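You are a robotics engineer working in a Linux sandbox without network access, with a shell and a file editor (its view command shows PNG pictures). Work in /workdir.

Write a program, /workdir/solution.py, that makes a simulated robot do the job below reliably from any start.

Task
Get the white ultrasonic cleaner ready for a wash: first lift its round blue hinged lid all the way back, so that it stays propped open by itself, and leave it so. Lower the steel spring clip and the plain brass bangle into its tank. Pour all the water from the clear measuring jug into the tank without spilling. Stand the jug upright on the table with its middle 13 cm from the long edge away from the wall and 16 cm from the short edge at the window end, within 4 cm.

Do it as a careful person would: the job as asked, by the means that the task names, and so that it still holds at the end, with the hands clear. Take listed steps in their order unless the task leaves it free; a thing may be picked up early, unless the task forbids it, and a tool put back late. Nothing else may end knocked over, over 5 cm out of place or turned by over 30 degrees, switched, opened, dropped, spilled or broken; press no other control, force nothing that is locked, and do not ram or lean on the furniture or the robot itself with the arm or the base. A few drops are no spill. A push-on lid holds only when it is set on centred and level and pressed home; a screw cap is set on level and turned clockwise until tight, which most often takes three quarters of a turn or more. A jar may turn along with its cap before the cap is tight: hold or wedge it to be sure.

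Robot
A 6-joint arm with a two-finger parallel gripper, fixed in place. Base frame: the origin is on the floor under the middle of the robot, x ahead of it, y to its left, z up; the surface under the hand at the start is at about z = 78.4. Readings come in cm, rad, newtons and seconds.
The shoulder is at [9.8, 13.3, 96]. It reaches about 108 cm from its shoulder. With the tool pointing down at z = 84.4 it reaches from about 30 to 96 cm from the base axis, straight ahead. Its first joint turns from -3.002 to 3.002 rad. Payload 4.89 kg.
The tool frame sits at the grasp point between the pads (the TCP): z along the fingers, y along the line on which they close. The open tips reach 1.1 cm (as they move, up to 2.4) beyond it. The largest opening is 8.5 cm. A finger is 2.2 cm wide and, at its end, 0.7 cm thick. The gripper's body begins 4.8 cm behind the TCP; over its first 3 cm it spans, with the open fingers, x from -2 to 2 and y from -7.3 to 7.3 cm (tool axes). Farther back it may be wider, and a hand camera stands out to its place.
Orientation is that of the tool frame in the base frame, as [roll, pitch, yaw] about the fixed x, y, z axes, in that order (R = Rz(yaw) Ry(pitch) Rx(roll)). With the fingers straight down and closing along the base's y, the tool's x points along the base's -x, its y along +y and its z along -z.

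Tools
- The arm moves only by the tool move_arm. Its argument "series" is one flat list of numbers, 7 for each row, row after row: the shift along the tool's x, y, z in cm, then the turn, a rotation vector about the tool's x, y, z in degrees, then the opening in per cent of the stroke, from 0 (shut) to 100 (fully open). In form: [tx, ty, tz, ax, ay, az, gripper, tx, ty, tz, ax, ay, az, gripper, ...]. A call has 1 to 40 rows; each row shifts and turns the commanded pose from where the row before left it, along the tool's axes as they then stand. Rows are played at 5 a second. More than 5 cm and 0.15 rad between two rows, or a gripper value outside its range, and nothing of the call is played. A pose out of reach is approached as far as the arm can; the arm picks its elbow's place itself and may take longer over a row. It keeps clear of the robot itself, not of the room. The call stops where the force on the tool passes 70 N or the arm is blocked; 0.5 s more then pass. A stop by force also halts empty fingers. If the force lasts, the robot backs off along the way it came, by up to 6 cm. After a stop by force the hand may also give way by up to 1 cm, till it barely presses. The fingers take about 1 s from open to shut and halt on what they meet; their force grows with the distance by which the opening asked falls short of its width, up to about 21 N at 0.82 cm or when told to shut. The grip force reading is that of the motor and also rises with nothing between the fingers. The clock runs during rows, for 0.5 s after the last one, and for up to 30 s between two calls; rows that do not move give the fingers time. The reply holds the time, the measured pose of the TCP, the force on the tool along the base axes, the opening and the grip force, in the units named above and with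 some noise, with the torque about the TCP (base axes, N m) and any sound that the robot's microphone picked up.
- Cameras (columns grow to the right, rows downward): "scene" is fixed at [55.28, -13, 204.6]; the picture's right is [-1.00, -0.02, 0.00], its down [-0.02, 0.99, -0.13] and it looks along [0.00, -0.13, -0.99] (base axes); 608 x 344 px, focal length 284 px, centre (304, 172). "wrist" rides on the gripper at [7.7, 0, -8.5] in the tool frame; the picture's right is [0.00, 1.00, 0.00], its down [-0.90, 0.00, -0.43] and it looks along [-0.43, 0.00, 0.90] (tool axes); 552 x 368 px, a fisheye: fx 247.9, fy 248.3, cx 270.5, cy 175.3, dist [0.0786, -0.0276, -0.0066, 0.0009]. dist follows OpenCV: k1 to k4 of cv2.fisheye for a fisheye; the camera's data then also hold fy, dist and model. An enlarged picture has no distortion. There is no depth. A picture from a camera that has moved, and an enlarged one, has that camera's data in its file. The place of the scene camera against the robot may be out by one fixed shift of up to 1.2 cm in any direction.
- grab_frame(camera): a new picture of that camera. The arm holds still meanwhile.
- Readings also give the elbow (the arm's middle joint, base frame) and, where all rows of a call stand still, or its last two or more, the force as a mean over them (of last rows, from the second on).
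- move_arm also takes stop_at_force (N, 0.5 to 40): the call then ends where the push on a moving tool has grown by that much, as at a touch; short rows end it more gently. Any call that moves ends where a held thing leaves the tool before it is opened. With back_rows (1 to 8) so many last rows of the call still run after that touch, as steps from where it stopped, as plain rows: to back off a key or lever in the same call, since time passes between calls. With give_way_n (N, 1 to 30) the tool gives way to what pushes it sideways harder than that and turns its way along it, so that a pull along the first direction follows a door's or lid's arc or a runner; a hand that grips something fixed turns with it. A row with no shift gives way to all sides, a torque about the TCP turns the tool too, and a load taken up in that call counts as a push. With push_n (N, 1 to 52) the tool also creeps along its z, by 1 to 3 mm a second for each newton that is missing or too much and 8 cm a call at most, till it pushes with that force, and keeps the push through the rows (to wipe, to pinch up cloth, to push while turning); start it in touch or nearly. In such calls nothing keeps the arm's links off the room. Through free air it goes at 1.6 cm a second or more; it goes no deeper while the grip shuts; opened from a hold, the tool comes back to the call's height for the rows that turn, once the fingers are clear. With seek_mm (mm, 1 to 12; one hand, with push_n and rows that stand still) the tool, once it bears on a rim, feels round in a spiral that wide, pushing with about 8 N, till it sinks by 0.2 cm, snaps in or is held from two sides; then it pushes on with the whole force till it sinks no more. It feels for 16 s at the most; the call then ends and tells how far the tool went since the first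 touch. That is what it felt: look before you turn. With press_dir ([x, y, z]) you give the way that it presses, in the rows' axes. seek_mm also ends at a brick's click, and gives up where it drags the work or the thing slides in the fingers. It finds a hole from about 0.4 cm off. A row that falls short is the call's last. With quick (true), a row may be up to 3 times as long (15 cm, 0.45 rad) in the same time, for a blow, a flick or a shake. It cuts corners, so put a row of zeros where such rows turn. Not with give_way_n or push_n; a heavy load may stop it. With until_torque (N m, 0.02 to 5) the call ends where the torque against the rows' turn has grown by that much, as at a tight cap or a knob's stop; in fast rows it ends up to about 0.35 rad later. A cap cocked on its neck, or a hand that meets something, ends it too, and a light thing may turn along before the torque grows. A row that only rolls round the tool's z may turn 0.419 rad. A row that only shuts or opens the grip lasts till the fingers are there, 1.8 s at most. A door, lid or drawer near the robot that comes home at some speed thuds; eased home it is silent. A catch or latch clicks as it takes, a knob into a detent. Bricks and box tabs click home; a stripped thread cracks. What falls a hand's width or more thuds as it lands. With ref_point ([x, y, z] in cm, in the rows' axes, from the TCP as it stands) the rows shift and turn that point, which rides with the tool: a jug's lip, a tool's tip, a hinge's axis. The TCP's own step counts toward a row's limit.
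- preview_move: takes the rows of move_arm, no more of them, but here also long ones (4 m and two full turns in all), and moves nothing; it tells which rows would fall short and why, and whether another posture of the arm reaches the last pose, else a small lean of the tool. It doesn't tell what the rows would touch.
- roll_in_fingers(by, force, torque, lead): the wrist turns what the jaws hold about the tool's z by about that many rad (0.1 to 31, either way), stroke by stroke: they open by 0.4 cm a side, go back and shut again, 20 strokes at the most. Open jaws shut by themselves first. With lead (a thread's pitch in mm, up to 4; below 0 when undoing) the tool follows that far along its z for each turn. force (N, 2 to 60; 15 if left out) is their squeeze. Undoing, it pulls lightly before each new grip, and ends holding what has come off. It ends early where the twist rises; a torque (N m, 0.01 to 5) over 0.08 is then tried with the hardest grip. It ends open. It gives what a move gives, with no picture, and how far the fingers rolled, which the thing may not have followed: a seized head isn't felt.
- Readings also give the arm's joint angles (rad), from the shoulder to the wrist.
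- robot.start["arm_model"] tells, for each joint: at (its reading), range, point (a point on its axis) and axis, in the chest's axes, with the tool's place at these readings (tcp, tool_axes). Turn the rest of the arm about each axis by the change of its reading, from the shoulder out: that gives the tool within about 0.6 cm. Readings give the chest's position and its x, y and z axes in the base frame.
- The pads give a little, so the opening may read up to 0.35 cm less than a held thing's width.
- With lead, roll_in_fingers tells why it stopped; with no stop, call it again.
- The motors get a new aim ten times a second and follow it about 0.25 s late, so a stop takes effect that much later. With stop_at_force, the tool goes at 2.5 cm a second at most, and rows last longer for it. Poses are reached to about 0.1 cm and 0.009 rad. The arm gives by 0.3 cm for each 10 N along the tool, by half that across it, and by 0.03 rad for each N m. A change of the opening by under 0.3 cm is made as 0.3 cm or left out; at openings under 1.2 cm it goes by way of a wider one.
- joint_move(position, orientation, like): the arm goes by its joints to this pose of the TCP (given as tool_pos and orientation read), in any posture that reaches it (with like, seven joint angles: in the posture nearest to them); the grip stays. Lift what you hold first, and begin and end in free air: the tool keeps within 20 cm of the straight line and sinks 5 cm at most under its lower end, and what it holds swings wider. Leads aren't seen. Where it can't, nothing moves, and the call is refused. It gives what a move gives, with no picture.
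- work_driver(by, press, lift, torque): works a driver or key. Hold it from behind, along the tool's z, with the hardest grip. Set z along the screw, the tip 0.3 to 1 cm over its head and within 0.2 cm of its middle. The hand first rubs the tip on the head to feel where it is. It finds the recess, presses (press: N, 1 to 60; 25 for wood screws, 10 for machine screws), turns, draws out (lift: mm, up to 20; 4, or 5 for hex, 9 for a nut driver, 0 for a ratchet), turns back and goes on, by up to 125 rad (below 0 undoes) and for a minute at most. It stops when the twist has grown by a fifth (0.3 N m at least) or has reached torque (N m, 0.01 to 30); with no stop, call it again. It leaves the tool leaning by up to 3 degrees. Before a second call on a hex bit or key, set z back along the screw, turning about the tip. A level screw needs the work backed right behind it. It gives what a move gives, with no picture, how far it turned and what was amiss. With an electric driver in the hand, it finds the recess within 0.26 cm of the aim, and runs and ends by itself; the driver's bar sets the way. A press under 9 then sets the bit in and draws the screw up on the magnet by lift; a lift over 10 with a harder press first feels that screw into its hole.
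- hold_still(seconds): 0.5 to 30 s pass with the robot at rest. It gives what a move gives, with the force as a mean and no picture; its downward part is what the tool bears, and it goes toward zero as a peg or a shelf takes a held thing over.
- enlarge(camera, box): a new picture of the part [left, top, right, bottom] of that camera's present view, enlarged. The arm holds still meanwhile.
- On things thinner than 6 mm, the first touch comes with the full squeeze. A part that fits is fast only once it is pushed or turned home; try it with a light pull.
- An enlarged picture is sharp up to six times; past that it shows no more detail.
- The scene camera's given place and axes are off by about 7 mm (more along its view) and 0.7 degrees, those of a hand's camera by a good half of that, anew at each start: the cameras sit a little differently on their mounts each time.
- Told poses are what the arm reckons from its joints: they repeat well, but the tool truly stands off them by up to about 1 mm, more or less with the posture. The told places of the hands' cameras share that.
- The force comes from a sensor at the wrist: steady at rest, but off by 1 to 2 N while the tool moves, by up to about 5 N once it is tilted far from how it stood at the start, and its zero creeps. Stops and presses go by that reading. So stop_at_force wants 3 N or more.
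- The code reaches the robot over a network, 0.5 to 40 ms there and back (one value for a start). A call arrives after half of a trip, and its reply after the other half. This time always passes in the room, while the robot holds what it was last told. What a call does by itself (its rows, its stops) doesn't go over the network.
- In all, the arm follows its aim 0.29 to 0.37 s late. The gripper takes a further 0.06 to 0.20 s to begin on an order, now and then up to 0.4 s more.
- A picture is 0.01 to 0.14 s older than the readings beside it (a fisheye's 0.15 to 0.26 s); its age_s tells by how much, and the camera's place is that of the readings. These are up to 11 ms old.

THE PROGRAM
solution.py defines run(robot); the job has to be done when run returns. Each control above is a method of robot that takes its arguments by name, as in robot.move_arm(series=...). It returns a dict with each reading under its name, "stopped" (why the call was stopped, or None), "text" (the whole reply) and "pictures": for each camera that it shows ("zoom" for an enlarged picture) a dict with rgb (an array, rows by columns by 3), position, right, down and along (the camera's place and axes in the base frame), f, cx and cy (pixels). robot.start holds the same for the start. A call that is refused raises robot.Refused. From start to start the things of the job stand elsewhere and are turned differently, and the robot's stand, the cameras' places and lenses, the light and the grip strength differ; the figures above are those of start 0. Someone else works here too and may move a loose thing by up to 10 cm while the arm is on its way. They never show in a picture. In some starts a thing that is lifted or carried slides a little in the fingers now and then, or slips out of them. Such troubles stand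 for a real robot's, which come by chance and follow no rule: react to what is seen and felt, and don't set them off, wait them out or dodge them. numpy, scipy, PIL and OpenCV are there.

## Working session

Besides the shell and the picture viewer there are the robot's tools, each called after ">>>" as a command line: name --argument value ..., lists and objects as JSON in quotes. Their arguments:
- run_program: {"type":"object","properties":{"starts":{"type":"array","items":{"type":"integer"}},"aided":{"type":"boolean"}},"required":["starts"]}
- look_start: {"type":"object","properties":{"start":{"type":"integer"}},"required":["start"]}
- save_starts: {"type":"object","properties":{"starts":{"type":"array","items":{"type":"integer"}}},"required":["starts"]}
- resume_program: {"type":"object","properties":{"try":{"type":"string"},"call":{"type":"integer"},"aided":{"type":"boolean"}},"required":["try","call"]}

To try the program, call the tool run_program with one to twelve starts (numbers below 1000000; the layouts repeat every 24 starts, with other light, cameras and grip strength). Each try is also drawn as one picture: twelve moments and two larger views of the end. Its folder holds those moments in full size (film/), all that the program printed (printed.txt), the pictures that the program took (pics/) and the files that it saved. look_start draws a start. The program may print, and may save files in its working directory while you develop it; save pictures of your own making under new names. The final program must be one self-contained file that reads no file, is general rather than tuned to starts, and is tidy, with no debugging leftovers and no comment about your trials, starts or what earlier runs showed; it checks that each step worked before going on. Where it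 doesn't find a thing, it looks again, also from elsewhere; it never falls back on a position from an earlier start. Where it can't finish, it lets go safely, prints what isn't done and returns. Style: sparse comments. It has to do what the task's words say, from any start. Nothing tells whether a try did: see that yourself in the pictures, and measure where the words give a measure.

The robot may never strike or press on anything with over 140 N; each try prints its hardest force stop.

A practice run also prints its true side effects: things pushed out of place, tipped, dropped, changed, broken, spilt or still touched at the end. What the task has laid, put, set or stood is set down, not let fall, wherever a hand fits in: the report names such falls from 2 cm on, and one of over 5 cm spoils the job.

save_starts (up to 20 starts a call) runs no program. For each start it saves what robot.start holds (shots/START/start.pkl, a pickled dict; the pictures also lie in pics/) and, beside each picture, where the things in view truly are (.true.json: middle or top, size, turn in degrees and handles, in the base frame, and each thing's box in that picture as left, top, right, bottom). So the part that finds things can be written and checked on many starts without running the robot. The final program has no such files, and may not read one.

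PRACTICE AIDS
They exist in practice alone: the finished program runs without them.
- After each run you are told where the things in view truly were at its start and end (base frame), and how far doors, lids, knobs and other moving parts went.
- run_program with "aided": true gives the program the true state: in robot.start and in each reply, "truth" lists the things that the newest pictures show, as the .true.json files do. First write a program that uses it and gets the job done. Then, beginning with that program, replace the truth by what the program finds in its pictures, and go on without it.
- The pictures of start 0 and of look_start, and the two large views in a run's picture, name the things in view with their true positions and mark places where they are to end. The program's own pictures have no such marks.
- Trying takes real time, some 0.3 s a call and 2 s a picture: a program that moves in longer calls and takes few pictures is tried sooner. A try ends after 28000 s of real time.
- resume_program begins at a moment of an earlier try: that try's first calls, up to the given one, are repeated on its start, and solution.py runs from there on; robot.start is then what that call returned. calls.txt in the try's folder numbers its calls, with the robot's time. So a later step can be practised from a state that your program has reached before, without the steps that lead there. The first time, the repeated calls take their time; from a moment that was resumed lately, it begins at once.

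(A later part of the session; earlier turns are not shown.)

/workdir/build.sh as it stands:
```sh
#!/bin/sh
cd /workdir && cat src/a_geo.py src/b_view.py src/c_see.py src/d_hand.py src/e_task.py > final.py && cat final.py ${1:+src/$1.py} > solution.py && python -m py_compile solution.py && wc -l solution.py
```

```bash
cd /workdir; cat src/a_geo.py src/d_hand.py src/spy.py
```

```text
"""Gets the ultrasonic cleaner ready for a wash.

Lengths are in cm and angles in degrees, save the arm's joints. Poses are 4x4 matrices in the base frame.
"""
import itertools
from collections import namedtuple

import cv2
import numpy as np
from scipy.optimize import least_squares
from scipy.spatial.transform import Rotation

X, Y, Z = np.eye(3)
TABLE = 78.0
WORK_DEPTH = 68.0
JUG_GOAL = (13.0, 16.0)

# The cleaner's frame lies on the table under the tank's middle, x toward the hinge.
LID_RADIUS, LID_HEIGHT, LID_SWING = 7.62, 10.9, 102.0
HINGE = np.array([8.1, 0.0, 11.1])
TANK_RADIUS, TANK_RIM, TANK_FLOOR = 6.15, 10.7, 4.4
# The jug's frame lies at the middle of its foot, x toward the spout.
JUG_HEIGHT, JUG_RIM, JUG_FOOT, JUG_LIP = 14.4, 5.95, 5.1, 7.2
BANGLE_RADIUS, BANGLE_BAND = 3.05, 0.4

FINGERTIP = 2.4
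CAMERA_PLACE = np.array([7.7, 0.0, -8.5])
CAMERA_TILT = 25.5


class Failed(Exception):
    """A step could not be done."""


# ---------------------------------------------------------------- geometry

def unit(v):
    return np.asarray(v, float) / np.linalg.norm(v)


def wrap(angle):
    return (angle + 180.0) % 360.0 - 180.0


def bearing(v):
    return np.degrees(np.arctan2(v[1], v[0]))


def shift(x=0.0, y=0.0, z=0.0):
    pose = np.eye(4)
    pose[:3, 3] = x, y, z
    return pose


def spin(axis, angle):
    pose = np.eye(4)
    pose[:3, :3] = Rotation.from_rotvec(np.radians(angle) * np.asarray(axis)).as_matrix()
    return pose


def flat(x, y, z, yaw):
    return shift(x, y, z) @ spin(Z, yaw)


def downward(x, y, z, yaw):
    """The tool pointing straight down, with its camera toward the bearing yaw."""
    return flat(x, y, z, yaw) @ spin(X, 180)


def place(pose):
    return pose[:3, 3]


def yaw_of(pose):
    return bearing(pose[:3, 0])


def apply(pose, points):
    return np.asarray(points, float) @ pose[:3, :3].T + place(pose)


def inverse(pose):
    return np.linalg.inv(pose)


def at_height(pose, z):
    return shift(z=z - pose[2, 3]) @ pose


def apart(a, b):
    return np.linalg.norm(place(a)[:2] - place(b)[:2])


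def rotvec(a, b):
    return Rotation.from_matrix(a[:3, :3].T @ b[:3, :3]).as_rotvec()


def between(a, b, step, turn):
    """Evenly spaced poses after a, up to and including b."""
    way, swing = place(b) - place(a), np.degrees(rotvec(a, b))
    count = int(np.ceil(max(np.linalg.norm(way) / step, np.linalg.norm(swing) / turn, 1e-6)))
    return [shift(*way * k / count) @ a @ spin(swing, k / count) for k in range(1, count + 1)]


# ---------------------------------------------------------------- the arm

UPPER_ARM, FOREARM, WRIST_SIDE, WRIST_LINK, HAND_LENGTH = 42.5, 39.2, 13.4, 10.0, 24.2
SHOULDER = np.array([6.0, 0.0, 96.0])
JOINT_LOW = np.array([-2.9, -1.6, 0.2, -1.05, 0.2, -2.95])
JOINT_HIGH = np.array([2.9, 1.9, 2.73, 4.65, 2.9, 2.95])
CAMERA_MOUNT = shift(*CAMERA_PLACE) @ spin(Y, -CAMERA_TILT) @ spin(Z, 90)
# Balls that cover the hand: their place in the tool frame, and radius.
HAND_BALLS = np.array([[0, 1.8, -1, 1.5], [0, -1.8, -1, 1.5], [0, 4.4, -6.6, 2.4], [0, -4.4, -6.6, 2.4],
                       [0, 0, -12, 4.6], [0, 0, -17, 4.6], [0, 0, -25, 6.5], [7.7, 0, -10, 3.2]])


def joints_for(pose):
    """The joint angles that reach a tool pose, or None."""
    x, y, z = pose[:3, :3].T
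    wrist = place(pose) - HAND_LENGTH * z - SHOULDER
    span = np.hypot(wrist[0], wrist[1])
    if span < WRIST_SIDE + 1:
        return None
    q1 = np.arctan2(wrist[1], wrist[0]) - np.arcsin(WRIST_SIDE / span)
    ahead, left = np.array([np.cos(q1), np.sin(q1), 0]), np.array([-np.sin(q1), np.cos(q1), 0])
    pitch = np.arctan2(-z @ ahead, -z[2])
    link = np.cos(pitch) * ahead - np.sin(pitch) * Z
    out, up = (wrist - WRIST_LINK * link) @ ahead, (wrist - WRIST_LINK * link)[2]
    bend = (out ** 2 + up ** 2 - UPPER_ARM ** 2 - FOREARM ** 2) / (2 * UPPER_ARM * FOREARM)
    if abs(bend) > 1:
        return None
    q3 = np.arccos(bend)
    q2 = np.arctan2(out, up) - np.arctan2(FOREARM * np.sin(q3), UPPER_ARM + FOREARM * bend)
    q4 = (q2 + q3 - pitch + 1.3) % (2 * np.pi) - 1.3
    return np.array([q1, q2, q3, q4, np.arccos(np.clip(z @ left, -1, 1)), np.arctan2(y @ link, -x @ link)])


def slack(poses):
    """How far the joints stay from their limits along a dense path; negative where it can't be followed."""
    joints = [joints_for(pose) for pose in poses]
    if any(q is None for q in joints):
        return -1.0
    joints = np.array(joints)
    if len(joints) > 1 and np.abs(np.diff(joints, axis=0)).max() > 2.0:
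        return -1.0
    return float(np.minimum(joints - JOINT_LOW, JOINT_HIGH - joints).min())


def reach(pose):
    return np.linalg.norm(place(pose)[:2] - SHOULDER[:2])


def outward(point):
    return bearing(np.asarray(point)[:2] - SHOULDER[:2])


# ---------------------------------------------------------------- the hand

class Hand:
    """Moves the arm along checked paths and takes the wrist camera's pictures."""

    def __init__(self, robot):
        self.robot = robot
        self.grip = 100.0
        self.correction = np.eye(4)
        self.obstacles = []
        self.fisheye = View(robot.start["pictures"]["wrist"], opening=robot.start["opening"])
        self.note(robot.start)

    def note(self, reply):
        self.pose = shift(*reply["tool_pos"])
        self.pose[:3, :3] = Rotation.from_euler("xyz", reply["orientation"]).as_matrix()
        self.opening, self.stopped = reply["opening"], reply["stopped"]
        return reply

    def follow(self, poses, step=4.5, turn=8.0, **options):
        """Goes through the poses in straight pieces; tells whether it got to the last."""
        path = [self.pose]
        for pose in poses:
            path += between(path[-1], pose, step, turn)
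        rows = [[*place(inverse(a) @ b), *np.degrees(rotvec(a, b)), self.grip] for a, b in zip(path, path[1:])]
        for first in range(0, len(rows), 40):
            self.note(self.robot.move_arm(series=np.ravel(rows[first:first + 40]).tolist(), **options))
            if self.stopped:
                return False
        miss = np.linalg.norm(place(self.pose) - place(poses[-1]))
        return miss < 1.0 and np.linalg.norm(rotvec(self.pose, poses[-1])) < 0.06

    def feel(self, pose, force=4.0):
        """Creeps toward the pose; tells whether something was met on the way."""
        self.follow([pose], step=0.4, stop_at_force=force)
        return bool(self.stopped)

    def set_grip(self, percent):
        self.grip = float(percent)
        self.note(self.robot.move_arm(series=[0.0] * 6 + [self.grip]))
        return self.opening

    def rest(self, seconds=0.5):
        return self.note(self.robot.hold_still(seconds=seconds))

    def clearance(self, poses, balls=HAND_BALLS):
        """The least room between the known obstacles and the balls as they ride on the poses."""
        centres = np.concatenate([apply(pose, balls[:, :3]) for pose in poses])
        radii = np.tile(balls[:, 3], len(poses))
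        room = np.linalg.norm(centres[:, :2] - SHOULDER[:2], axis=1) - 11.0
        for pose, radius, height in self.obstacles:
            local = apply(inverse(pose), centres)
            beside = np.hypot(local[:, 0], local[:, 1]) - radius
            over = np.maximum(local[:, 2] - height, -local[:, 2])
            room = np.minimum(room, np.hypot(np.maximum(beside, 0), np.maximum(over, 0)))
        return float((room - radii).min())

    def allows(self, poses, room=1.0):
        return slack(poses) > 0 and self.clearance(poses) > room

    def route(self, start, goal, height):
        """A path that crosses at the height or above, or None."""
        a, b = (at_height(pose, max(pose[2, 3], height)) for pose in (start, goal))
        high = [shift(*unit([*(SHOULDER - place(pose))[:2], 0]) * max(0, reach(pose) - 68))
                @ at_height(pose, max(pose[2, 3], TABLE + 36)) for pose in (a, b)]
        for stops in ([a, b], [a, high[1], b], [a, high[0], b], [a, *high, b], [*high]):
            path = [start]
            for stop in stops + [goal]:
                path += sweep(path[-1], stop)
            room = min(1.5, self.clearance([start]) - 0.3, self.clearance([goal]) - 0.3)
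            if slack(path[1:]) > min(0, slack([start]) - 0.02) > -1 and self.clearance(path) > room:
                return path[1:]
        return None

    def travel(self, goal, height=TABLE + 21):
        path = self.route(self.pose, goal, height)
        return path is not None and self.follow(path, step=4.9, turn=8.5)

    def face(self, point, distance, yaw, lean=0.0):
        """Brings the camera to look at the point, as nearly from the given side as the arm can."""
        changes = itertools.product((0, 20, -20, 45, -45, 90, -90), (0, 8, -8, 16, -16, 25, 35))
        for turn, more in sorted(changes, key=lambda change: abs(change[0]) / 2 + abs(change[1])):
            pose = viewpoint(point, distance, yaw + turn, lean + more)
            pose = at_height(pose, max(pose[2, 3], TABLE + 16))
            if slack([pose]) > 0.05 and self.clearance([pose]) > 1.5 and self.route(self.pose, pose, TABLE + 21):
                return self.travel(pose)
        return False

    def glance(self):
        self.rest()
        return View(self.robot.grab_frame(camera="wrist")["pictures"]["wrist"], self.correction, self.opening)

    def enlarge(self, middle, half):
        middle = np.clip(middle, half, np.array(self.fisheye.image.shape[1::-1]) - half)
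        box = [int(edge) for edge in (*(middle - half), *(middle + half))]
        return View(self.robot.enlarge(camera="wrist", box=box)["pictures"]["zoom"], self.correction, self.opening)

    def look(self, point, radius):
        """An enlarged picture of what lies within the radius round the point."""
        self.rest()
        camera = self.pose @ CAMERA_MOUNT
        half = np.clip(self.fisheye.lens["f"] * np.arctan(radius / np.linalg.norm(point - place(camera))), 40, 170)
        return self.enlarge(self.fisheye.project(point, camera), half)

    def look_wide(self):
        """Two enlarged pictures that span the view ahead of the fingertips."""
        self.rest()
        return [self.enlarge([self.fisheye.lens["cx"] + side, 0], 115) for side in (-82, 82)]

    def look_from(self, sides, point, radius):
        """Enlarged pictures from those of the sides (distance, yaw, lean) that it gets to; yaw 0 is the robot's side."""
        return [self.look(point, radius) for distance, yaw, lean in sides
                if self.face(point, distance, outward(point) + 180 + yaw, lean)]


def sweep(a, b):
    """Like between, but it keeps off the robot's foot and rolls the way that the last joint allows."""
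    qa, qb = joints_for(a), joints_for(b)
    if qa is None or qb is None:
        return [b]
    count = int(np.ceil(max(np.linalg.norm(place(b) - place(a)) / 3.5, np.abs(qb - qa).max() / 0.11,
                            np.linalg.norm(rotvec(a, b)) / 0.11, 1)))
    path = []
    for part in np.arange(1, count) / count:
        pose = shift(*part * (place(b) - place(a))) @ a @ spin(np.degrees(rotvec(a, b)), part)
        axis = unit((1 - part) * a[:3, 2] + part * b[:3, 2])
        side = unit(np.cross(axis, pose[:3, 0]))
        pose[:3, :3] = np.column_stack([np.cross(side, axis), side, axis])
        short = min(reach(a), reach(b), 42.0) - reach(pose)
        pose = shift(*unit([*(place(pose) - SHOULDER)[:2], 0]) * max(short, 0)) @ pose
        q = joints_for(pose)
        path.append(pose if q is None else pose @ spin(Z, np.degrees((1 - part) * qa[5] + part * qb[5] - q[5])))
    return path + [b]


def viewpoint(point, distance, yaw, lean=0.0):
    """The tool pose from which the camera, turned toward the bearing yaw, looks at the point.

    With no lean the tool is upright; a lean swings the camera out toward that bearing.
    """
    camera = downward(*point, yaw) @ spin(Y, -lean - CAMERA_TILT) @ shift(z=-distance) @ spin(Z, 90)
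    return camera @ inverse(CAMERA_MOUNT)


import json as _json, sys as _sys, traceback as _tb
_LOG = open('log.txt', 'w')
def _fmt(x):
    if isinstance(x, np.ndarray) and x.shape == (4, 4): return '<%.2f %.2f %.2f y%.1f t%.0f>' % (*x[:3, 3], yaw_of(x), np.degrees(np.arccos(np.clip(x[2, 2], -1, 1))))
    if isinstance(x, (float, np.floating)): return '%.2f' % x
    if isinstance(x, (tuple, list)): return '(' + ' '.join(_fmt(y) for y in x[:3]) + ')'
    return str(x)[:60]
def LOG(*a): _LOG.write(' '.join(x if isinstance(x, str) else _fmt(x) for x in a) + '\n'); _LOG.flush()
def NOTE(*a): LOG('    note @' + _where(), *a)
def _where():
    f = _sys._getframe(); names = []
    while f:
        if isinstance(f.f_locals.get('self'), Job) and not f.f_code.co_name.startswith(('<', '_')):
            p = f.f_locals.get('piece'); names.append(f.f_code.co_name + (':' + p.name if p else ''))
        f = f.f_back
    return names[0] if names else ''
def _traced(fn, name):
    def _w(*a, **k):
        r = fn(*a, **k); (LOG('   ', name, '@' + _where(), r) if _where() != 'search' else None); return r
    return _w
for _n in 'spot_lid calibrate spot_tank lid_swing spot_corner spot_jug water_tint track_jug'.split(): globals()[_n] = _traced(globals()[_n], _n)
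_settle = settle
def settle(*a, **k):
    r = _settle(*a, **k)
    if _sys._getframe(1).f_code.co_name in ('lid_in_place', 'locate_piece', 'take_jug'): LOG('    settle @' + _where(), r, 'moved', float(apart(r[0], a[2])))
    return r
SPRING_CLIP = SPRING_CLIP._replace(sightings=_traced(clip_shapes, 'clip_shapes')); BANGLE = BANGLE._replace(sightings=_traced(brass_rings, 'brass_rings'))
for _n in 'measure_cleaner locate_piece locate_jug lid_is_open lid_in_place take lower_in tank_holds take_jug pour move_jug let_go'.split(): setattr(Job, _n, _traced(getattr(Job, _n), '=' + _n))
def _failing(fn, name):
    def _w(*a, **k):
        r = fn(*a, **k)
        if not r: LOG('!!', name, '@' + _where(), a[1], a[0].stopped)
        return r
    return _w
for _n in ('face', 'travel'): setattr(Hand, _n, _failing(getattr(Hand, _n), _n))
class Spy:
    def __init__(s, robot):
        s.r = robot; s.start = robot.start; s.Refused = robot.Refused; s.T = {}; s.n = 0; s.meta = []; s.last = {}; s.state = robot.start
        s.take(robot.start, 'start')
    def close(s): _json.dump(s.meta, open('meta.json', 'w'))
    def take(s, rep, name):
        if 'tool_pos' in rep: s.state = rep
        for t in rep.get('truth') or []:
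            t = dict(t); old = s.T.get(t['name'])
            t['c0'] = old['c0'] if old else t['centre']; s.T[t['name']] = t
        pose = shift(*s.state['tool_pos']); pose[:3, :3] = Rotation.from_euler('xyz', s.state['orientation']).as_matrix()
        tag = _where()
        line = '  [%d %s t%.1f %s op %.2f]' % (s.n, name + ':' + tag, s.state['t'], s.state['tool_pos'], s.state['opening'])
        if rep.get('stopped'): line += ' stopped: ' + rep['stopped']
        for k in rep:
            if 'joints allow' not in k and 'times;' not in k and k not in ('stopped','text','t','tool_pos','orientation','ft_force','torque','opening','grip_force','joint angles','elbow','chest position','chest axes','pictures','arm_model','truth','taken','mean force'): line += ' %s=%s' % (k, rep[k])
        for t in rep.get('truth') or []:
            if t['name'] in ('spring clip', 'brass bangle', 'water jug', 'lid of the ultrasonic cleaner', 'ultrasonic cleaner'):
                now = (t['centre'], t.get('yaw'), t.get('tilt'), t.get('now'))
                if s.last.get(t['name']) != now:
                    line += '\n        %s %s yaw %s tilt %s now %s | in tool %s' % (t['name'][:14], *now, np.round(apply(inverse(pose), t['centre']), 1)); s.last[t['name']] = now
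        _LOG.write(line + '\n'); _LOG.flush()
        if rep.get('pictures'): s.meta.append(dict(n=s.n, tag=tag, kind=list(rep['pictures']), pose=pose.tolist(), opening=s.state['opening'], correction=_HAND[0].correction.tolist() if _HAND else None, truth={k: dict(v) for k, v in s.T.items()}))
        s.n += 1
        return rep
    def __getattr__(s, name):
        return lambda **kw: s.take(getattr(s.r, name)(**kw), name)
_HAND = []; _init = Hand.__init__
def _hinit(self, robot): _init(self, robot); _HAND.append(self)
Hand.__init__ = _hinit
_PATHS = []; _follow = Hand.follow
def _hfollow(self, poses, step=4.5, turn=8.0, **k):
    path = [self.pose]
    for pose in poses: path += between(path[-1], pose, 2.5, 6)
    r = _follow(self, poses, step, turn, **k)
    _PATHS.append(dict(tag=_where(), n=self.robot.n, path=np.round(path, 3).tolist(), grip=self.grip, ok=bool(r)))
    if not r and not self.stopped: LOG('!! fell short @' + _where(), self.pose, poses[-1])
    return r
Hand.follow = _hfollow
_run = run
def run(robot):
    spy = Spy(robot)
    try: _run(spy)
    finally: spy.close(); _json.dump(_PATHS, open('paths.json', 'w'))
```

```bash
cd /workdir; cat src/b_view.py src/c_see.py; ls runs; ls dev
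```

```text
# ---------------------------------------------------------------- pictures

class View:
    """A picture together with its camera. The jaws' opening, where given, tells what the fingers hide."""

    def __init__(self, picture, correction=np.eye(4), opening=None):
        self.lens = {key: picture[key] for key in ("f", "fy", "cx", "cy", "dist", "model") if key in picture}
        self.told = np.eye(4)
        self.told[:3] = np.column_stack([picture[key] for key in ("right", "down", "along", "position")])
        self.pose = self.told @ correction
        self.opening = opening
        self.image = cv2.GaussianBlur(np.asarray(picture["rgb"], np.float32), (0, 0), 0.7)

    def project(self, points, pose=None):
        x, y, z = np.moveaxis(apply(inverse(self.pose if pose is None else pose), points), -1, 0)
        lens = self.lens
        if lens.get("model") == "fisheye":
            radius = np.hypot(x, y) + 1e-9
            angle = np.minimum(np.arctan2(radius, z), 1.5)
            scale = angle * np.polyval([*lens["dist"][::-1], 1], angle ** 2) / radius
        else:
            scale = 1 / np.maximum(z, 1e-3)
        return np.stack([lens["cx"] + lens["f"] * x * scale, lens["cy"] + lens.get("fy", lens["f"]) * y * scale], -1)

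    def shows(self, points):
        pixels = self.project(points)
        shown = np.all((pixels > 2) & (pixels < np.array(self.image.shape[1::-1]) - 3), -1)
        if self.lens.get("model") == "fisheye":
            shown &= np.linalg.norm(pixels - [self.lens["cx"], self.lens["cy"]], axis=-1) < 1.1 * self.lens["f"]
        if self.opening is not None:
            ray = apply(CAMERA_MOUNT @ inverse(self.told), points) - CAMERA_PLACE
            tip = np.interp(self.opening, [0, 5, 8.5], [FINGERTIP, 2.1, 1.1]) + 0.3
            for face in (1.3, -1.1):
                part = (face - CAMERA_PLACE[0]) / np.minimum(ray[..., 0], -1e-6)
                side = np.abs(ray[..., 1] * part) - self.opening / 2
                back = tip - CAMERA_PLACE[2] - ray[..., 2] * part
                finger = (side > -0.3) & (side < np.interp(back, [2.8, 7], [1.2, 7.5 - self.opening / 2]))
                shown &= ~((part < 1) & (back > 0) & (finger | (back > 6.8)))
        return shown

    def colours(self, pixels):
        return cv2.remap(self.image, np.float32(pixels), None, cv2.INTER_LINEAR, borderMode=cv2.BORDER_REPLICATE)

    def plan(self, frame, half, step):
        """The picture laid on the frame's xy plane (rows along y, columns along x), and what it shows of it."""
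        ticks = np.arange(-round(half / step), round(half / step) + 1) * step
        points = apply(frame, np.stack([*np.meshgrid(ticks, ticks), np.zeros((len(ticks),) * 2)], -1))
        return self.colours(self.project(points)), self.shows(points)


def blueness(image):
    return np.log((image[..., 2] + 10) / (image[..., 0] + 10))


def edge_field(image):
    """The edges' normals as complex numbers of twice their angle; a clean edge gives about 1, be it faint or not."""
    slope = cv2.Sobel(image, -1, 1, 0) + 1j * cv2.Sobel(image, -1, 0, 1)
    square = (slope ** 2).sum(-1)
    layers = np.float32(np.dstack([square.real, square.imag, (np.abs(slope) ** 2).sum(-1)]))
    real, imag, energy = cv2.split(cv2.GaussianBlur(layers, (0, 0), 1.2))
    return (real + 1j * imag) / (energy + 2 * np.median(energy) + 100)


def correlate(layer, kernel):
    return cv2.filter2D(np.float32(layer), -1, np.float32(kernel), borderType=cv2.BORDER_CONSTANT)


def annulus_mean(layer, shown, inner, outer):
    """The mean of the shown part of a ring round each pixel, and how much of the ring is shown."""
    ticks = np.arange(-int(outer), int(outer) + 1)
    radius = np.hypot(*np.meshgrid(ticks, ticks))
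    ring = (radius >= inner) & (radius <= outer)
    share = correlate(shown, ring / ring.sum())
    return correlate(layer * shown, ring / ring.sum()) / np.maximum(share, 0.05), share


def peaks(score, frame, step, count, spacing):
    """The best places of a plan's score map, as (score, pose, index)."""
    score, found = score.copy(), []
    for _ in range(count):
        row, column = np.unravel_index(score.argmax(), score.shape)
        x, y = (np.array([column, row]) - len(score) // 2) * step
        found.append((float(score[row, column]), frame @ shift(x, y), (row, column)))
        cv2.circle(score, (int(column), int(row)), int(spacing / step), -9.0, -1)
    return found


# ---------------------------------------------------------------- outlines

# An outline is an array of short strokes, each given by its two ends: (strokes, 2, 3).

def line(corners, count):
    """Strokes along the sides between the corners, so many to each."""
    corners = np.asarray(corners, float)
    parts = (np.arange(count)[:, None, None] + np.array([[0.45], [0.55]])) / count
    return np.concatenate([a + parts * (b - a) for a, b in zip(corners, corners[1:])])


def arc(radius, z, first=0, last=360, count=60, x=0.0):
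    angles = np.radians(first + (last - first) * (np.arange(count)[:, None] + [0.45, 0.55]) / count)
    return np.stack([x + radius * np.cos(angles), radius * np.sin(angles), np.full_like(angles, z)], -1)


def mirrored(*parts):
    half = np.concatenate(parts)
    return np.concatenate([half, half * [1, -1, 1]])


def tube(core, eye, radius, flat_width=0.0):
    """The two sides of a rod along the core, as seen from the eye; a flat rod is wider along y."""
    side = np.cross(core[:, 1] - core[:, 0], core.mean(1) - eye)
    side /= np.linalg.norm(side, axis=1, keepdims=True)
    side = radius * side + flat_width * np.sign(side) * Y
    return np.concatenate([core + side[:, None], core - side[:, None]])


def scan(views, outline, frame, half, step, yaws=(0,)):
    """How well a level outline fits at each place of the frame's plan: the best score and its yaw."""
    heights = np.round(outline[:, 0, 2])
    size = int(np.linalg.norm(outline[..., :2], axis=-1).max() / step) + 2
    total, weight = 0.0, 0.0
    for height in np.unique(heights):
        strokes = outline[heights == height]
        field, seen = 0.0, 0.0
        for view in views:
            image, shown = view.plan(frame @ shift(z=strokes[..., 2].mean()), half, step)
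            field, seen = field + edge_field(image) * shown, seen + shown
        field = field / np.maximum(seen, 1)
        scores = []
        for yaw in yaws:
            ends = (strokes[..., 0] + 1j * strokes[..., 1]) * np.exp(1j * np.radians(yaw)) / step
            normal = -np.exp(2j * np.angle(ends[:, 1] - ends[:, 0]))
            kernel = np.zeros((2 * size + 1,) * 2, complex)
            middle = np.round(ends.mean(1))
            np.add.at(kernel, (size + middle.imag.astype(int), size + middle.real.astype(int)), normal)
            scores.append(correlate(field.real, kernel.real) + correlate(field.imag, kernel.imag))
        total = total + np.array(scores)
    return total.max(0) / len(outline), np.asarray(yaws)[total.argmax(0)]


def snap(view, strokes, width, camera=None):
    """The edge next to each stroke within so many pixels: its pixel, its normal and how clear it is (0 to 1)."""
    ends = view.project(strokes, camera)
    along = ends[:, 1] - ends[:, 0]
    along /= np.linalg.norm(along, axis=1, keepdims=True) + 1e-9
    normal = along[:, ::-1] * [-1, 1]
    steps = np.arange(-width - 1.5, width + 1.6, 0.5)
    pixels = ends.mean(1)[:, None] + steps[:, None] * normal[:, None]
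    strips = np.array([view.colours(pixels + k * along[:, None]) for k in (-3, -1.5, 0, 1.5, 3)])
    profile = strips.mean(0)
    across = np.linalg.norm(profile[:, 6:] - profile[:, :-6], axis=2)
    lengthwise = np.linalg.norm(strips[2:] - strips[:-2], axis=3).mean(0)[:, 3:-3]
    strength = np.maximum(across - 0.7 * lengthwise, 0)
    best = np.argmax(np.sqrt(strength) * np.exp(-0.5 * (steps[3:-3] / width) ** 2), 1)
    rows = np.arange(len(best))
    clear = strength[rows, best] / (strength[rows, best] + lengthwise[rows, best] + 6)
    return pixels[rows, best + 3], normal, clear


def support(views, outline, pose, width=3):
    """How clearly the views show edges along the outline."""
    total = 0.0
    for view in views:
        strokes = seen_from(outline, pose, view)
        total += np.mean(snap(view, strokes, width)[2] * view.shows(strokes[:, 0]))
    return total / len(views)


def seen_from(outline, pose, view):
    """The outline in the base frame. One that depends on where it is seen from is a function of that place."""
    return apply(pose, outline(apply(inverse(pose), place(view.pose))) if callable(outline) else outline)


def fit(views, model, spread, widths):
    """Finds the numbers, each within about its spread of 0, that lay an outline on the views' edges.

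    model(numbers, view) gives the outline in the base frame and the camera's pose. The second result
    tells how much of the shown outline lies on edges.
    """
    spread = np.asarray(spread, float)
    numbers = np.zeros(len(spread))

    def gaps(numbers, edges):
        placed = (model(numbers, view) for view in views)
        return [((view.project(strokes.mean(1), camera) - pixel) * normal).sum(1)
                for view, (strokes, camera), (pixel, normal, _) in zip(views, placed, edges)]

    for width in widths:
        placed = [model(numbers, view) for view in views]
        edges = [snap(view, strokes, width, camera) for view, (strokes, camera) in zip(views, placed)]
        shown = np.concatenate([view.shows(strokes[:, 0]) for view, (strokes, _) in zip(views, placed)])
        weight = np.concatenate([clear for *_, clear in edges]) * shown

        def misses(numbers):
            gap = np.concatenate(gaps(numbers, edges)) / (width / 3)
            return np.concatenate([np.sign(gap) * np.sqrt(weight * np.log1p(gap ** 2)), 0.7 * numbers / spread])

        numbers = least_squares(misses, numbers, x_scale=spread, max_nfev=10).x
    near = np.abs(np.concatenate(gaps(numbers, edges))) < 2.0
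    return numbers, float((weight * near).sum() / max(shown.sum(), len(shown) / 2))


def meeting(eyes, points):
    """The point nearest to the lines of sight from the eyes through the points."""
    across = [np.eye(3) - np.outer(ray, ray) for ray in (unit(point - eye) for eye, point in zip(eyes, points))]
    return np.linalg.solve(sum(across) + 1e-4 * np.eye(3),
                           sum(a @ eye for a, eye in zip(across, eyes)) + 1e-4 * np.mean(points, 0))


def nudge(numbers):
    """A small move from three shifts and three turns."""
    return shift(*numbers[:3]) @ spin(numbers[3:6], 1)


def settle(views, outline, pose, spread, widths=(10, 6, 4, 3)):
    """The pose near the given one at which the outline fits best, and the fit's quality.

    The spread is for the shifts and turns along the pose's axes; 0 holds one fast.
    """
    spread = np.asarray(spread, float)
    free = np.eye(6)[spread > 0]

    def model(numbers, view):
        return seen_from(outline, pose @ nudge(numbers @ free), view), view.pose

    numbers, quality = fit(views, model, spread[spread > 0], widths)
    return pose @ nudge(numbers @ free), quality


def ground_seen(view):
    """A frame on the table where the view's middle meets it."""
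    eye, along = place(view.pose), view.pose[:3, 2]
    return shift(*eye + along * (TABLE - eye[2]) / along[2])


# ---------------------------------------------------------------- the cleaner

LID = mirrored(arc(LID_RADIUS, LID_HEIGHT, 22, 160, 36),
               line([[-7.9, 1.61, 11.07], [-9.5, 1.61, 11.07]], 8), line([[-9.83, 0, 11.07], [-9.83, 1.3, 11.07]], 5),
               line([[7.7, 1.85, 11.2], [8.6, 1.85, 11.2]], 5))
TANK = np.concatenate([arc(TANK_RADIUS, TANK_RIM), arc(7.6, TANK_RIM, 25, 335)])


def blue_discs(views, frame, half, step):
    """Where the views show something as blue, round and high as the lid."""
    total = 0.0
    for view in views:
        image, shown = view.plan(frame @ shift(z=LID_HEIGHT), half, step)
        blue = np.clip(blueness(image), -0.1, 0.45)
        inside, seen_inside = annulus_mean(blue, shown, 0, (LID_RADIUS - 0.4) / step)
        outside, seen_outside = annulus_mean(blue, shown, (LID_RADIUS + 0.4) / step, (LID_RADIUS + 2) / step)
        contrast = (inside - outside) * np.minimum(1, 2 * np.minimum(seen_inside, seen_outside))
        total = total + cv2.dilate(contrast, np.ones((5, 5)))
    return [pose for score, pose, _ in peaks(total, frame, step, 3, 8) if score > 0.2]


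def spot_lid(view, near):
    """The shut cleaner's pose from one close view, and the fit's quality."""
    frame = flat(*place(near)[:2], TABLE, 0)
    discs = blue_discs([view], frame, 16, 0.2)
    if not discs:
        return frame, 0.0
    score, yaw = scan([view], LID, discs[0], 13, 0.1, range(0, 360, 3))
    score[annulus_mean(np.ones_like(score), np.ones_like(score), 0, 112)[1] < 0.99] = 0
    _, pose, index = peaks(score, discs[0], 0.1, 1, 1)[0]
    pose, quality = settle([view], LID, pose @ spin(Z, yaw[index]), [0.5, 0.5, 0.5, 0, 0, 3], (8, 4, 3))
    return at_height(pose, TABLE), quality


def spot_tank(view, cleaner, half=20):
    """The open cleaner's pose, found anew near where it stood, and the fit's quality."""
    score, _ = scan([view], TANK, cleaner, half, 0.1)
    return settle([view], TANK, peaks(score, cleaner, 0.1, 1, 1)[0][1], [0.3, 0.3, 0, 0, 0, 0], (6, 4, 3))


def tank_contents(view, cleaner, step=0.1):
    """What the view shows in the tank's mouth, as colours against their mean."""
    image, _ = view.plan(cleaner @ shift(z=TANK_RIM), TANK_RADIUS, step)
    ticks = np.linspace(-1, 1, len(image))
    colours = cv2.GaussianBlur(np.log(image + 10), (0, 0), 0.2 / step)[np.hypot(*np.meshgrid(ticks, ticks)) < 0.9]
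    return colours - np.median(colours, 0)


def lid_swing(view, cleaner):
    """How far the lid is open, and how clearly."""
    face = np.stack([arc(radius, LID_HEIGHT)[:, 0] for radius in (2, 4, 6, 7)])
    scores = [support([view], LID, pose, 4) * np.mean(blueness(view.colours(view.project(apply(pose, face)))) > 0.2)
              for pose in (cleaner @ hinged(angle) for angle in range(115))]
    return int(np.argmax(scores)), max(scores)


def hinged(angle):
    return shift(*HINGE) @ spin(Y, angle) @ shift(*-HINGE)


def calibrate(views, cleaner):
    """From several views of the shut lid: the cleaner's pose, how the camera truly sits, and the fit's quality."""
    def model(numbers, view):
        return apply(cleaner @ flat(*numbers[6:8], 0, numbers[8]), LID), view.told @ nudge(numbers)

    numbers, quality = fit(views, model, [0.4] * 6 + [1, 1, 3], (30, 20, 14, 10, 6, 4, 3, 3))
    return cleaner @ flat(*numbers[6:8], 0, numbers[8]), nudge(numbers), quality


# ---------------------------------------------------------------- the table

TABLE_EDGES = line([[0, 36, 0], [0, 0, 0], [28, 0, 0]], 40)


def unrest(views, frame, half, step):
    """How much the views differ on the frame's plane, from 0 to 1: the table's top stays put, the floor wanders."""
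    plans = [view.plan(frame, half, step) for view in views]
    total, count = 0.5, 1.0
    for (a, a_shown), (b, b_shown) in itertools.combinations(plans, 2):
        ratio = np.uint8(np.clip(128 + 170 * np.log((a + 10) / (b + 10)).mean(-1), 0, 255))
        gap = cv2.absdiff(ratio, cv2.medianBlur(ratio, 2 * int(3 / step) + 1))
        total, count = total + np.minimum(gap / 6, 1) * (a_shown & b_shown), count + (a_shown & b_shown)
    return np.float32(total / count)


def spot_corner(views, cleaner, half=50, step=0.25):
    """The corner of the table's top in front of the cleaner and to its right, and the fit's quality."""
    frame = cleaner @ shift(15 - half, 15 - half)
    layer = unrest(views, frame, half, step)
    size, leg, band, taken = len(layer), int(20 / step), int(5 / step), int(30 / step)

    def mean(layer, x, y, width, height):
        return cv2.warpAffine(cv2.blur(layer, (width, height), anchor=(0, 0)), np.float32([[1, 0, -x], [0, 1, -y]]),
                              (size, size), borderValue=0.5)

    best = (-1.0, frame)
    for yaw in np.arange(-12, 12.1, 1.5):
        turn = cv2.getRotationMatrix2D((size // 2, size // 2), yaw, 1)
        turned = cv2.warpAffine(layer, turn, (size, size), borderValue=0.5)
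        long = mean(turned, -band, 0, band, leg) - mean(turned, 0, 0, band, leg)
        short = mean(turned, 0, -band, leg, band) - mean(turned, 0, 0, leg, band)
        score = np.sqrt(long.clip(0) * short.clip(0))
        score[-taken:] = score[:, -taken:] = 0
        best = max(best, peaks(score, frame @ spin(Z, yaw), step, 1, 1)[0][:2], key=lambda found: found[0])
    corner, quality = settle(views, TABLE_EDGES, best[1], [0.5, 0.5, 0, 0, 0, 3], (10, 6, 4, 3))
    return corner, quality if best[0] > 0.2 else 0.0


# ---------------------------------------------------------------- the bangle and the clip

CLIP = mirrored(line([[-2.5, 0, 0.8], [-2.5, 3.8, 0.8]], 12), line([[-2.4, 3.95, 0.8], [-1.05, 3.95, 0.8]], 6),
                line([[-0.95, 3.8, 0.8], [-0.95, 1.3, 0.8]], 10), line([[-0.5, 0.85, 1.2], [0.6, 0.85, 1.4]], 6),
                arc(1.15, 2.1, 0, 130, 12, x=1.65))


def bangle_outline(eye):
    return tube(arc(BANGLE_RADIUS, BANGLE_BAND, count=48), eye, BANGLE_BAND)


def brass_rings(view, frame, half, step=0.12):
    """Where the view shows a yellow ring of the bangle's size on the frame's plane, as (score, pose)."""
    image, shown = view.plan(frame @ shift(z=BANGLE_BAND), half, step)
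    yellow = np.log((image[..., :2].min(-1) + 10) / (image[..., 2] + 10)).clip(-0.1) * shown
    band = cv2.morphologyEx(cv2.GaussianBlur(yellow, (0, 0), 1.5), cv2.MORPH_TOPHAT, np.ones((int(1.5 / step),) * 2))
    band = np.clip((band - 0.04) / 0.12, 0, 1)
    ring, seen = annulus_mean(band, shown, (BANGLE_RADIUS - 0.25) / step, (BANGLE_RADIUS + 0.25) / step)
    inside = annulus_mean(band, shown, 0, (BANGLE_RADIUS - 0.8) / step)[0]
    outside = annulus_mean(band, shown, (BANGLE_RADIUS + 0.8) / step, (BANGLE_RADIUS + 1.6) / step)[0]
    score = (ring - inside - outside) * np.minimum(1, 1.6 * seen)
    return [found[:2] for found in peaks(score, frame, step, 2, 5)]


def clip_shapes(view, frame, half, step=0.12):
    """Where the view shows the clip's outline filled with grey on the frame's plane, as (score, pose)."""
    body = np.concatenate([line([[-1.5, -3.7, 1.2], [-1.5, 3.7, 1.2]], 12), line([[-1, 0, 1.3], [2.6, 0, 2.1]], 12)])
    beside = mirrored(line([[0, 3.8, 0.5], [0, 1.9, 0.5], [3, 1.9, 1.5], [3.6, 0, 2]], 4))
    score, yaw = scan([view], CLIP, frame, half, step, range(0, 360, 6))
    found = []
    for value, pose, index in peaks(score, frame, step, 10, 2.5):
        pose = pose @ spin(Z, yaw[index])
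        inside, outside = (np.log(view.colours(view.project(apply(pose, part))) + 10) for part in (body, beside))
        grey, grey_beside = (np.exp(-(np.ptp(part, axis=-1) / 0.25) ** 2).mean() for part in (inside, outside))
        found.append((value * (0.5 + 0.7 * grey - 0.3 * grey_beside), pose))
    return sorted(found, key=lambda hit: -hit[0])[:2]


# ---------------------------------------------------------------- the jug

JUG_CIRCLES = np.concatenate([arc(JUG_FOOT, 0.2), arc(JUG_RIM, JUG_HEIGHT)])
JUG_SPOUT = mirrored(line([[4.9, 3.45, JUG_HEIGHT], [6.8, 1.0, JUG_HEIGHT]], 8))
JUG_HANDLE = np.concatenate([line([[-6.3, 0, 13.4], [-8.4, 0, 13.4]], 8), line([[-9.4, 0, 11.5], [-9.1, 0, 4.8]], 14)])


def jug_marks(eye):
    """What tells the way that the jug is turned."""
    return np.concatenate([JUG_SPOUT, tube(JUG_HANDLE, eye, 0.42, 0.6)])


def jug_outline(eye):
    flare = JUG_FOOT + (JUG_RIM - JUG_FOOT) * eye[2] / JUG_HEIGHT
    spread = np.degrees(np.arccos(min(flare / np.hypot(eye[0], eye[1]), 1)))
    wall = line([[JUG_FOOT, 0, 0], [JUG_RIM, 0, JUG_HEIGHT]], 18)[1:-2]
    sides = [apply(spin(Z, bearing(eye) + way * spread), wall) for way in (1, -1)]
    return np.concatenate([arc(JUG_FOOT, 0.2, count=40), arc(JUG_RIM, JUG_HEIGHT, 40, 320), jug_marks(eye), *sides])


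def jug_shapes(views, frame, half, step=0.12):
    """Where the views show the jug's foot and rim, as (score, pose)."""
    return [found[:2] for found in peaks(scan(views, JUG_CIRCLES, frame, half, step)[0], frame, step, 3, 5)]


def spot_jug(views, near):
    """The standing jug's pose from close views, and the fit's quality."""
    pose = jug_shapes(views, flat(*place(near)[:2], TABLE, 0), 22, 0.1)[0][1]
    pose, _ = settle(views, JUG_CIRCLES, pose, [0.3, 0.3, 0, 0, 0, 0], (5, 3))
    yaw = max(range(0, 360, 3), key=lambda yaw: support(views, jug_marks, pose @ spin(Z, yaw)))
    return settle(views, jug_outline, pose @ spin(Z, yaw), [0.3, 0.3, 0, 0, 0, 3], (6, 4, 3))


def water_tint(views, jug):
    """How much bluer the jug's bottom looks than the table round it."""
    bottom, round_it = (apply(jug, arc(radius, 0.5)) for radius in (3.0, JUG_FOOT + 1.5))
    return float(np.median([np.median(blueness(view.colours(view.project(bottom))))
                            - np.median(blueness(view.colours(view.project(round_it)))) for view in views]))


def track_jug(view, tool, held):
    """The jug's pose in the tool frame, after it may have slid and turned between the pads, and the fit's quality."""
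    def outline(eye):
        return apply(held, jug_outline(apply(inverse(held), eye)))

    slides = [shift(x, 0, z) @ spin(Y, turn)
              for x, z, turn in itertools.product(np.arange(-1.5, 1.6, 0.5), np.arange(-0.5, 2.1, 0.5), range(-16, 17, 2))]
    slides.sort(key=lambda slide: -support([view], outline, tool @ slide))
    fits = [settle([view], outline, tool @ slide, [0.4, 0.1, 0.4, 1, 3, 1], (5, 3)) for slide in [np.eye(4)] + slides[:4]]
    pose, quality = max(fits, key=lambda found: found[1])
    return inverse(tool) @ pose @ held, quality
002_start1
004_start0
005_start0
006_start0
007_start0
008_start0
008_start7
008_start8
009_start0
010_start0
011_start1
011_start2
011_start3
011_start4
011_start5
011_start6
011_start7
011_start8
012_start4
013_start10
013_start11
013_start12
013_start13
013_start16
013_start18
013_start19
013_start20
013_start21
013_start23
013_start32
013_start9
014_start9
015_start9
016_start9
017_start14
017_start8
018_start14
018_start8
019_start8
020_start8
020_start9
021_start15
021_start17
021_start22
021_start8
022_start17
023_start24
023_start25
023_start26
023_start27
023_start28
023_start29
024_start24
base.py
c1.py
c2.py
c3.py
cal.pkl
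cal0.npy
cals.pkl
data.py
e1.py
e2.py
e3.py
e4.py
e5.py
env.py
held.py
k1.py
near.py
ov.py
sheet.py
show.py
slides.py
summ.py
t1.py
t2.py
t3.py
t4.py
t5.py
t6.py
t7.py
v0.py
v1.py
v10.py
v11.py
v2.py
v3.py
v4.py
v5.py
v6.py
v7.py
v8.py
v9.py
x1.py
x2.py
x3.py
x4.py
```

```bash
cd /workdir; sed -i '/NOTE(changed)/d' src/e_task.py; ./build.sh; grep -n "NOTE\|LOG" solution.py; grep -n "set_jug_down\|watch_jug\|steer_jug\|water jug" runs/023_start24/log.txt | tail -60 | cut -c1-200
```

```text
1251 solution.py
301:  [204 enlarge:watch_jug t354.4 [56.94, -12.79, 101.47] op 0.56]
302:    track_jug @watch_jug (<3.51 4.62 11.20 y179.1 t162> 0.58)
303:  [205 move_arm:steer_jug t358.7 [56.8, -15.17, 99.09] op 0.56]
304:        water jug [62.4, -10.9, 97.4] yaw 85.0 tilt 54 now None | in tool [2.6 5.3 4.2]
305:  [206 hold_still:watch_jug t359.7 [56.79, -15.17, 99.1] op 0.56]
306:  [207 enlarge:watch_jug t359.7 [56.79, -15.17, 99.1] op 0.56]
307:    track_jug @watch_jug (<3.50 4.45 11.13 y179.7 t162> 0.53)
308:  [208 move_arm:steer_jug t365.9 [56.86, -16.68, 97.93] op 0.56]
309:        water jug [62.5, -12.2, 97.7] yaw 83.0 tilt 72 now None | in tool [2.6 5.3 4.1]
310:  [209 hold_still:watch_jug t367.0 [56.87, -16.68, 97.94] op 0.56]
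311:        water jug [62.5, -12.2, 97.7] yaw 83.0 tilt 71 now None | in tool [2.6 5.3 4.1]
312:  [210 enlarge:watch_jug t367.0 [56.87, -16.68, 97.94] op 0.56]
313:    track_jug @watch_jug (<3.55 4.44 11.16 y-179.9 t162> 0.55)
314:  [211 move_arm:steer_jug t372.0 [57.04, -18.18, 98.44] op 0.56]
315:        water jug [62.7, -13.7, 98.9] yaw 73.0 tilt 81 now None | in tool [2.3 5.4 4.3]
316:  [212 hold_still:watch_jug t373.0 [57.04, -18.18, 98.44] op 0.56]
317:  [213 enlarge:watch_jug t373.0 [57.04, -18.18, 98.44] op 0.56]
318:    track_jug @watch_jug (<3.27 4.72 11.34 y179.7 t163> 0.56)
319:  [214 move_arm:steer_jug t378.0 [56.77, -19.79, 99.23] op 0.56]
320:        water jug [62.4, -15.5, 100.7] yaw -56.0 tilt 95 now None | in tool [2.4 5.3 4.3]
321:  [215 hold_still:watch_jug t379.0 [56.77, -19.79, 99.18] op 0.56]
322:  [216 enlarge:watch_jug t379.0 [56.77, -19.79, 99.18] op 0.56]
323:    track_jug @watch_jug (<3.03 4.58 11.29 y-179.5 t164> 0.61)
324:  [217 move_arm:steer_jug t382.4 [56.98, -21.92, 99.48] op 0.56]
325:        water jug [62.6, -18.2, 102.2] yaw -84.0 tilt 111 now None | in tool [2.4 5.3 4.3]
326:  [218 hold_still:watch_jug t383.4 [56.99, -21.91, 99.47] op 0.56]
327:  [219 enlarge:watch_jug t383.4 [56.99, -21.91, 99.47] op 0.56]
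328:    track_jug @watch_jug (<3.01 4.54 11.25 y-179.6 t164> 0.61)
330:  [221 move_arm:steer_jug t390.9 [56.84, -15.38, 99.0] op 0.56]
331:        water jug [62.5, -11.0, 97.5] yaw 86.0 tilt 56 now None | in tool [2.4 5.4 4.4]
332:  [222 hold_still:watch_jug t392.0 [56.86, -15.38, 99.01] op 0.56]
333:  [223 enlarge:watch_jug t392.0 [56.86, -15.38, 99.01] op 0.56]
334:    track_jug @watch_jug (<3.09 4.53 11.32 y-179.3 t164> 0.55)
335:  [224 move_arm:steer_jug t396.0 [56.94, -11.58, 102.85] op 0.56]
336:        water jug [62.5, -10.5, 98.4] yaw 88.0 tilt 1 now None | in tool [2.3 5.3 4.3]
337:  [225 hold_still:watch_jug t397.0 [56.94, -11.62, 102.88] op 0.56]
338:        water jug [62.6, -10.5, 98.4] yaw 88.0 tilt 1 now None | in tool [2.4 5.4 4.3]
339:  [226 enlarge:watch_jug t397.0 [56.94, -11.62, 102.88] op 0.56]
340:    track_jug @watch_jug (<3.00 4.68 11.33 y-179.7 t164> 0.54)
342:  [227 move_arm:steer_jug t400.1 [41.53, -17.79, 102.96] op 0.56]
343:        water jug [47.1, -16.6, 98.5] yaw 88.0 tilt 1 now None | in tool [2.4 5.3 4.3]
344:  [228 hold_still:watch_jug t401.1 [41.55, -17.79, 102.95] op 0.56]
345:  [229 enlarge:watch_jug t401.1 [41.55, -17.79, 102.95] op 0.56]
346:    track_jug @watch_jug (<2.95 4.62 11.36 y-179.6 t165> 0.59)
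347:  [230 move_arm:steer_jug t403.9 [34.5, -33.7, 102.84] op 0.56]
348:        water jug [40.1, -32.4, 98.4] yaw 88.0 tilt 1 now None | in tool [2.4 5.3 4.3]
349:  [231 hold_still:watch_jug t404.9 [34.51, -33.67, 102.82] op 0.56]
350:  [232 enlarge:watch_jug t404.9 [34.51, -33.67, 102.82] op 0.56]
351:    track_jug @watch_jug (<3.07 4.73 11.39 y-179.7 t164> 0.55)
352:  [233 move_arm:steer_jug t407.8 [27.51, -49.34, 103.04] op 0.52]
353:        water jug [33.1, -48.4, 98.4] yaw 87.0 tilt 4 now None | in tool [2.2 5.3 4.5]
354:  [234 hold_still:watch_jug t408.8 [27.53, -49.31, 103.04] op 0.52]
355:        water jug [33.1, -48.3, 98.4] yaw 87.0 tilt 4 now None | in tool [2.3 5.3 4.5]
356:  [235 enlarge:watch_jug t408.8 [27.53, -49.31, 103.04] op 0.52]
357:    track_jug @watch_jug (<2.57 4.79 11.64 y-179.2 t166> 0.63)
358:  [236 move_arm:set_jug_down t412.3 [27.56, -49.5, 99.11] op 0.00] stopped: stopped in row 11: the held thing left the tool; the commanded pose is now the measured one heard=thud stopped in row 11
359:        water jug [25.3, -51.0, 86.5] yaw 104.0 tilt 51 now None | in tool [ 1.7 -3.  12.4]
360:  [237 move_arm:set_jug_down t413.3 [27.49, -49.82, 103.11] op 0.00] heard=thud
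361:        water jug [11.2, -71.8, 6.8] yaw 14.0 tilt 98 now None | in tool [  0.5 -21.8  97.7]
363:        water jug [13.5, -73.2, 4.8] yaw 15.0 tilt 86 now None | in tool [ -0.4 -19.7 100.1]
```

>>> run_program --starts '[102,103]'

```text
start 102: the program ran to its end; ended at 466 s after 278 calls; force stops 0; side effects: none; picture: runs/025_start102/film.png
truly, at the start (base frame, cm): lid of the ultrasonic cleaner middle [68.5, 27.5, 89.0], turned to -0.0 degrees (shut 0.0, open 102.0); spring clip middle [41.8, 72.0, 78.8], turned -45.0 degrees; ultrasonic cleaner middle [67.6, 26.6, 83.3], turned -45.0 degrees; brass bangle middle [53.7, -0.7, 78.4], turned -68.0 degrees; water jug middle [99.2, 9.4, 85.2], turned -140.0 degrees; work table middle [33.6, 61.9, 39.0], turned -45.0 degrees
truly, at the end (base frame, cm): lid of the ultrasonic cleaner middle [75.5, 34.5, 97.2], turned to 102.0 degrees (shut 0.0, open 102.0); ultrasonic cleaner middle [67.6, 26.7, 83.3], turned -45.0 degrees; water jug middle [64.9, -10.7, 85.2], turned 132.0 degrees; work table middle [33.6, 61.9, 39.0], turned -45.0 degrees; lid middle [71.1, 8.9, 87.4], turned -45.0 degrees; start key of the ultrasonic cleaner middle [61.7, 20.8, 83.1], slid to -0.0 (shut 0.0, open 0.2); jar of wooden beads middle [71.1, 8.9, 82.9], turned -45.0 degrees; lid middle [77.8, 2.2, 87.4], turned -45.0 degrees; bead scale tare button middle [49.1, 29.3, 80.3], slid to -0.0 (shut 0.0, open 0.2); jar of turquoise glass beads middle [77.8, 2.2, 82.9], turned -45.0 degrees; bead scale middle [51.2, 39.3, 79.3], turned -45.0 degrees
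truly, parts that move: lid of the ultrasonic cleaner turns from 0 (shut) to 102 (open) degrees: -0 at the start, -0 to 102 on the way, 102 at the end; start key of the ultrasonic cleaner slides from 0 (shut) to 2 (open) mm: -0 at the start, -0 to -0 on the way, -0 at the end; bead scale tare button slides from 0 (shut) to 2 (open) mm: -0 at the start, -0 to -0 on the way, -0 at the end; tray of the UV lamp slides from 0 (shut) to 92 (open) mm: 0 at the start, 0 to 0 on the way, 0 at the end; start key of the UV lamp slides from 0 (shut) to 2 (open) mm: -0 at the start, -0 to -0 on the way, -0 at the end; jaw of the spring clip turns from 0 (shut) to 32 (open) degrees: -0 at the start, -0 to -0 on the way, -0 at the end; desk lamp switch slides from 0 (shut) to 2 (open) mm: -0 at the start, -0 to -0 on the way, -0 at the end
Done: the lid stands open, the clip, the bangle and the water are in the tank, and the jug is at its place.

start 103: the program ran to its end; ended at 379 s after 223 calls; force stops 0; side effects: none; picture: runs/025_start103/film.png
truly, at the start (base frame, cm): lid of the ultrasonic cleaner middle [65.0, 31.1, 89.0], turned to -0.0 degrees (shut 0.0, open 102.0); spring clip middle [38.2, 75.6, 78.8], turned -45.0 degrees; ultrasonic cleaner middle [64.1, 30.1, 83.3], turned -45.0 degrees; brass bangle middle [53.7, 9.5, 78.4], turned 101.0 degrees; water jug middle [87.8, 21.1, 85.2], turned 159.0 degrees; work table middle [30.0, 65.4, 39.0], turned -45.0 degrees; lid middle [67.5, 12.4, 87.4], turned -45.0 degrees; lid middle [74.2, 5.7, 87.4], turned -45.0 degrees
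truly, at the end (base frame, cm): lid of the ultrasonic cleaner middle [72.0, 38.0, 97.2], turned to 101.9 degrees (shut 0.0, open 102.0); ultrasonic cleaner middle [64.1, 30.2, 83.3], turned -45.0 degrees; water jug middle [61.1, -7.2, 85.2], turned 136.0 degrees; work table middle [30.0, 65.4, 39.0], turned -45.0 degrees; lid middle [67.5, 12.4, 87.4], turned -45.0 degrees; start key of the ultrasonic cleaner middle [58.2, 24.3, 83.1], slid to -0.0 (shut 0.0, open 0.2); jar of wooden beads middle [67.5, 12.4, 82.9], turned -45.0 degrees; lid middle [74.2, 5.7, 87.4], turned -45.0 degrees; bead scale tare button middle [45.5, 32.8, 80.3], slid to -0.0 (shut 0.0, open 0.2); jar of turquoise glass beads middle [74.2, 5.7, 82.9], turned -45.0 degrees; bead scale middle [47.7, 42.8, 79.3], turned -45.0 degrees
truly, parts that move: lid of the ultrasonic cleaner turns from 0 (shut) to 102 (open) degrees: -0 at the start, -0 to 102 on the way, 101.9 at the end; start key of the ultrasonic cleaner slides from 0 (shut) to 2 (open) mm: -0 at the start, -0 to -0 on the way, -0 at the end; bead scale tare button slides from 0 (shut) to 2 (open) mm: -0 at the start, -0 to -0 on the way, -0 at the end; tray of the UV lamp slides from 0 (shut) to 92 (open) mm: 0 at the start, 0 to 0 on the way, 0 at the end; start key of the UV lamp slides from 0 (shut) to 2 (open) mm: -0 at the start, -0 to -0 on the way, -0 at the end; jaw of the spring clip turns from 0 (shut) to 32 (open) degrees: -0 at the start, -0 to -0 on the way, -0 at the end; desk lamp switch slides from 0 (shut) to 2 (open) mm: -0 at the start, -0 to -0 on the way, -0 at the end
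Done: the lid stands open, the clip, the bangle and the water are in the tank, and the jug is at its place.
```

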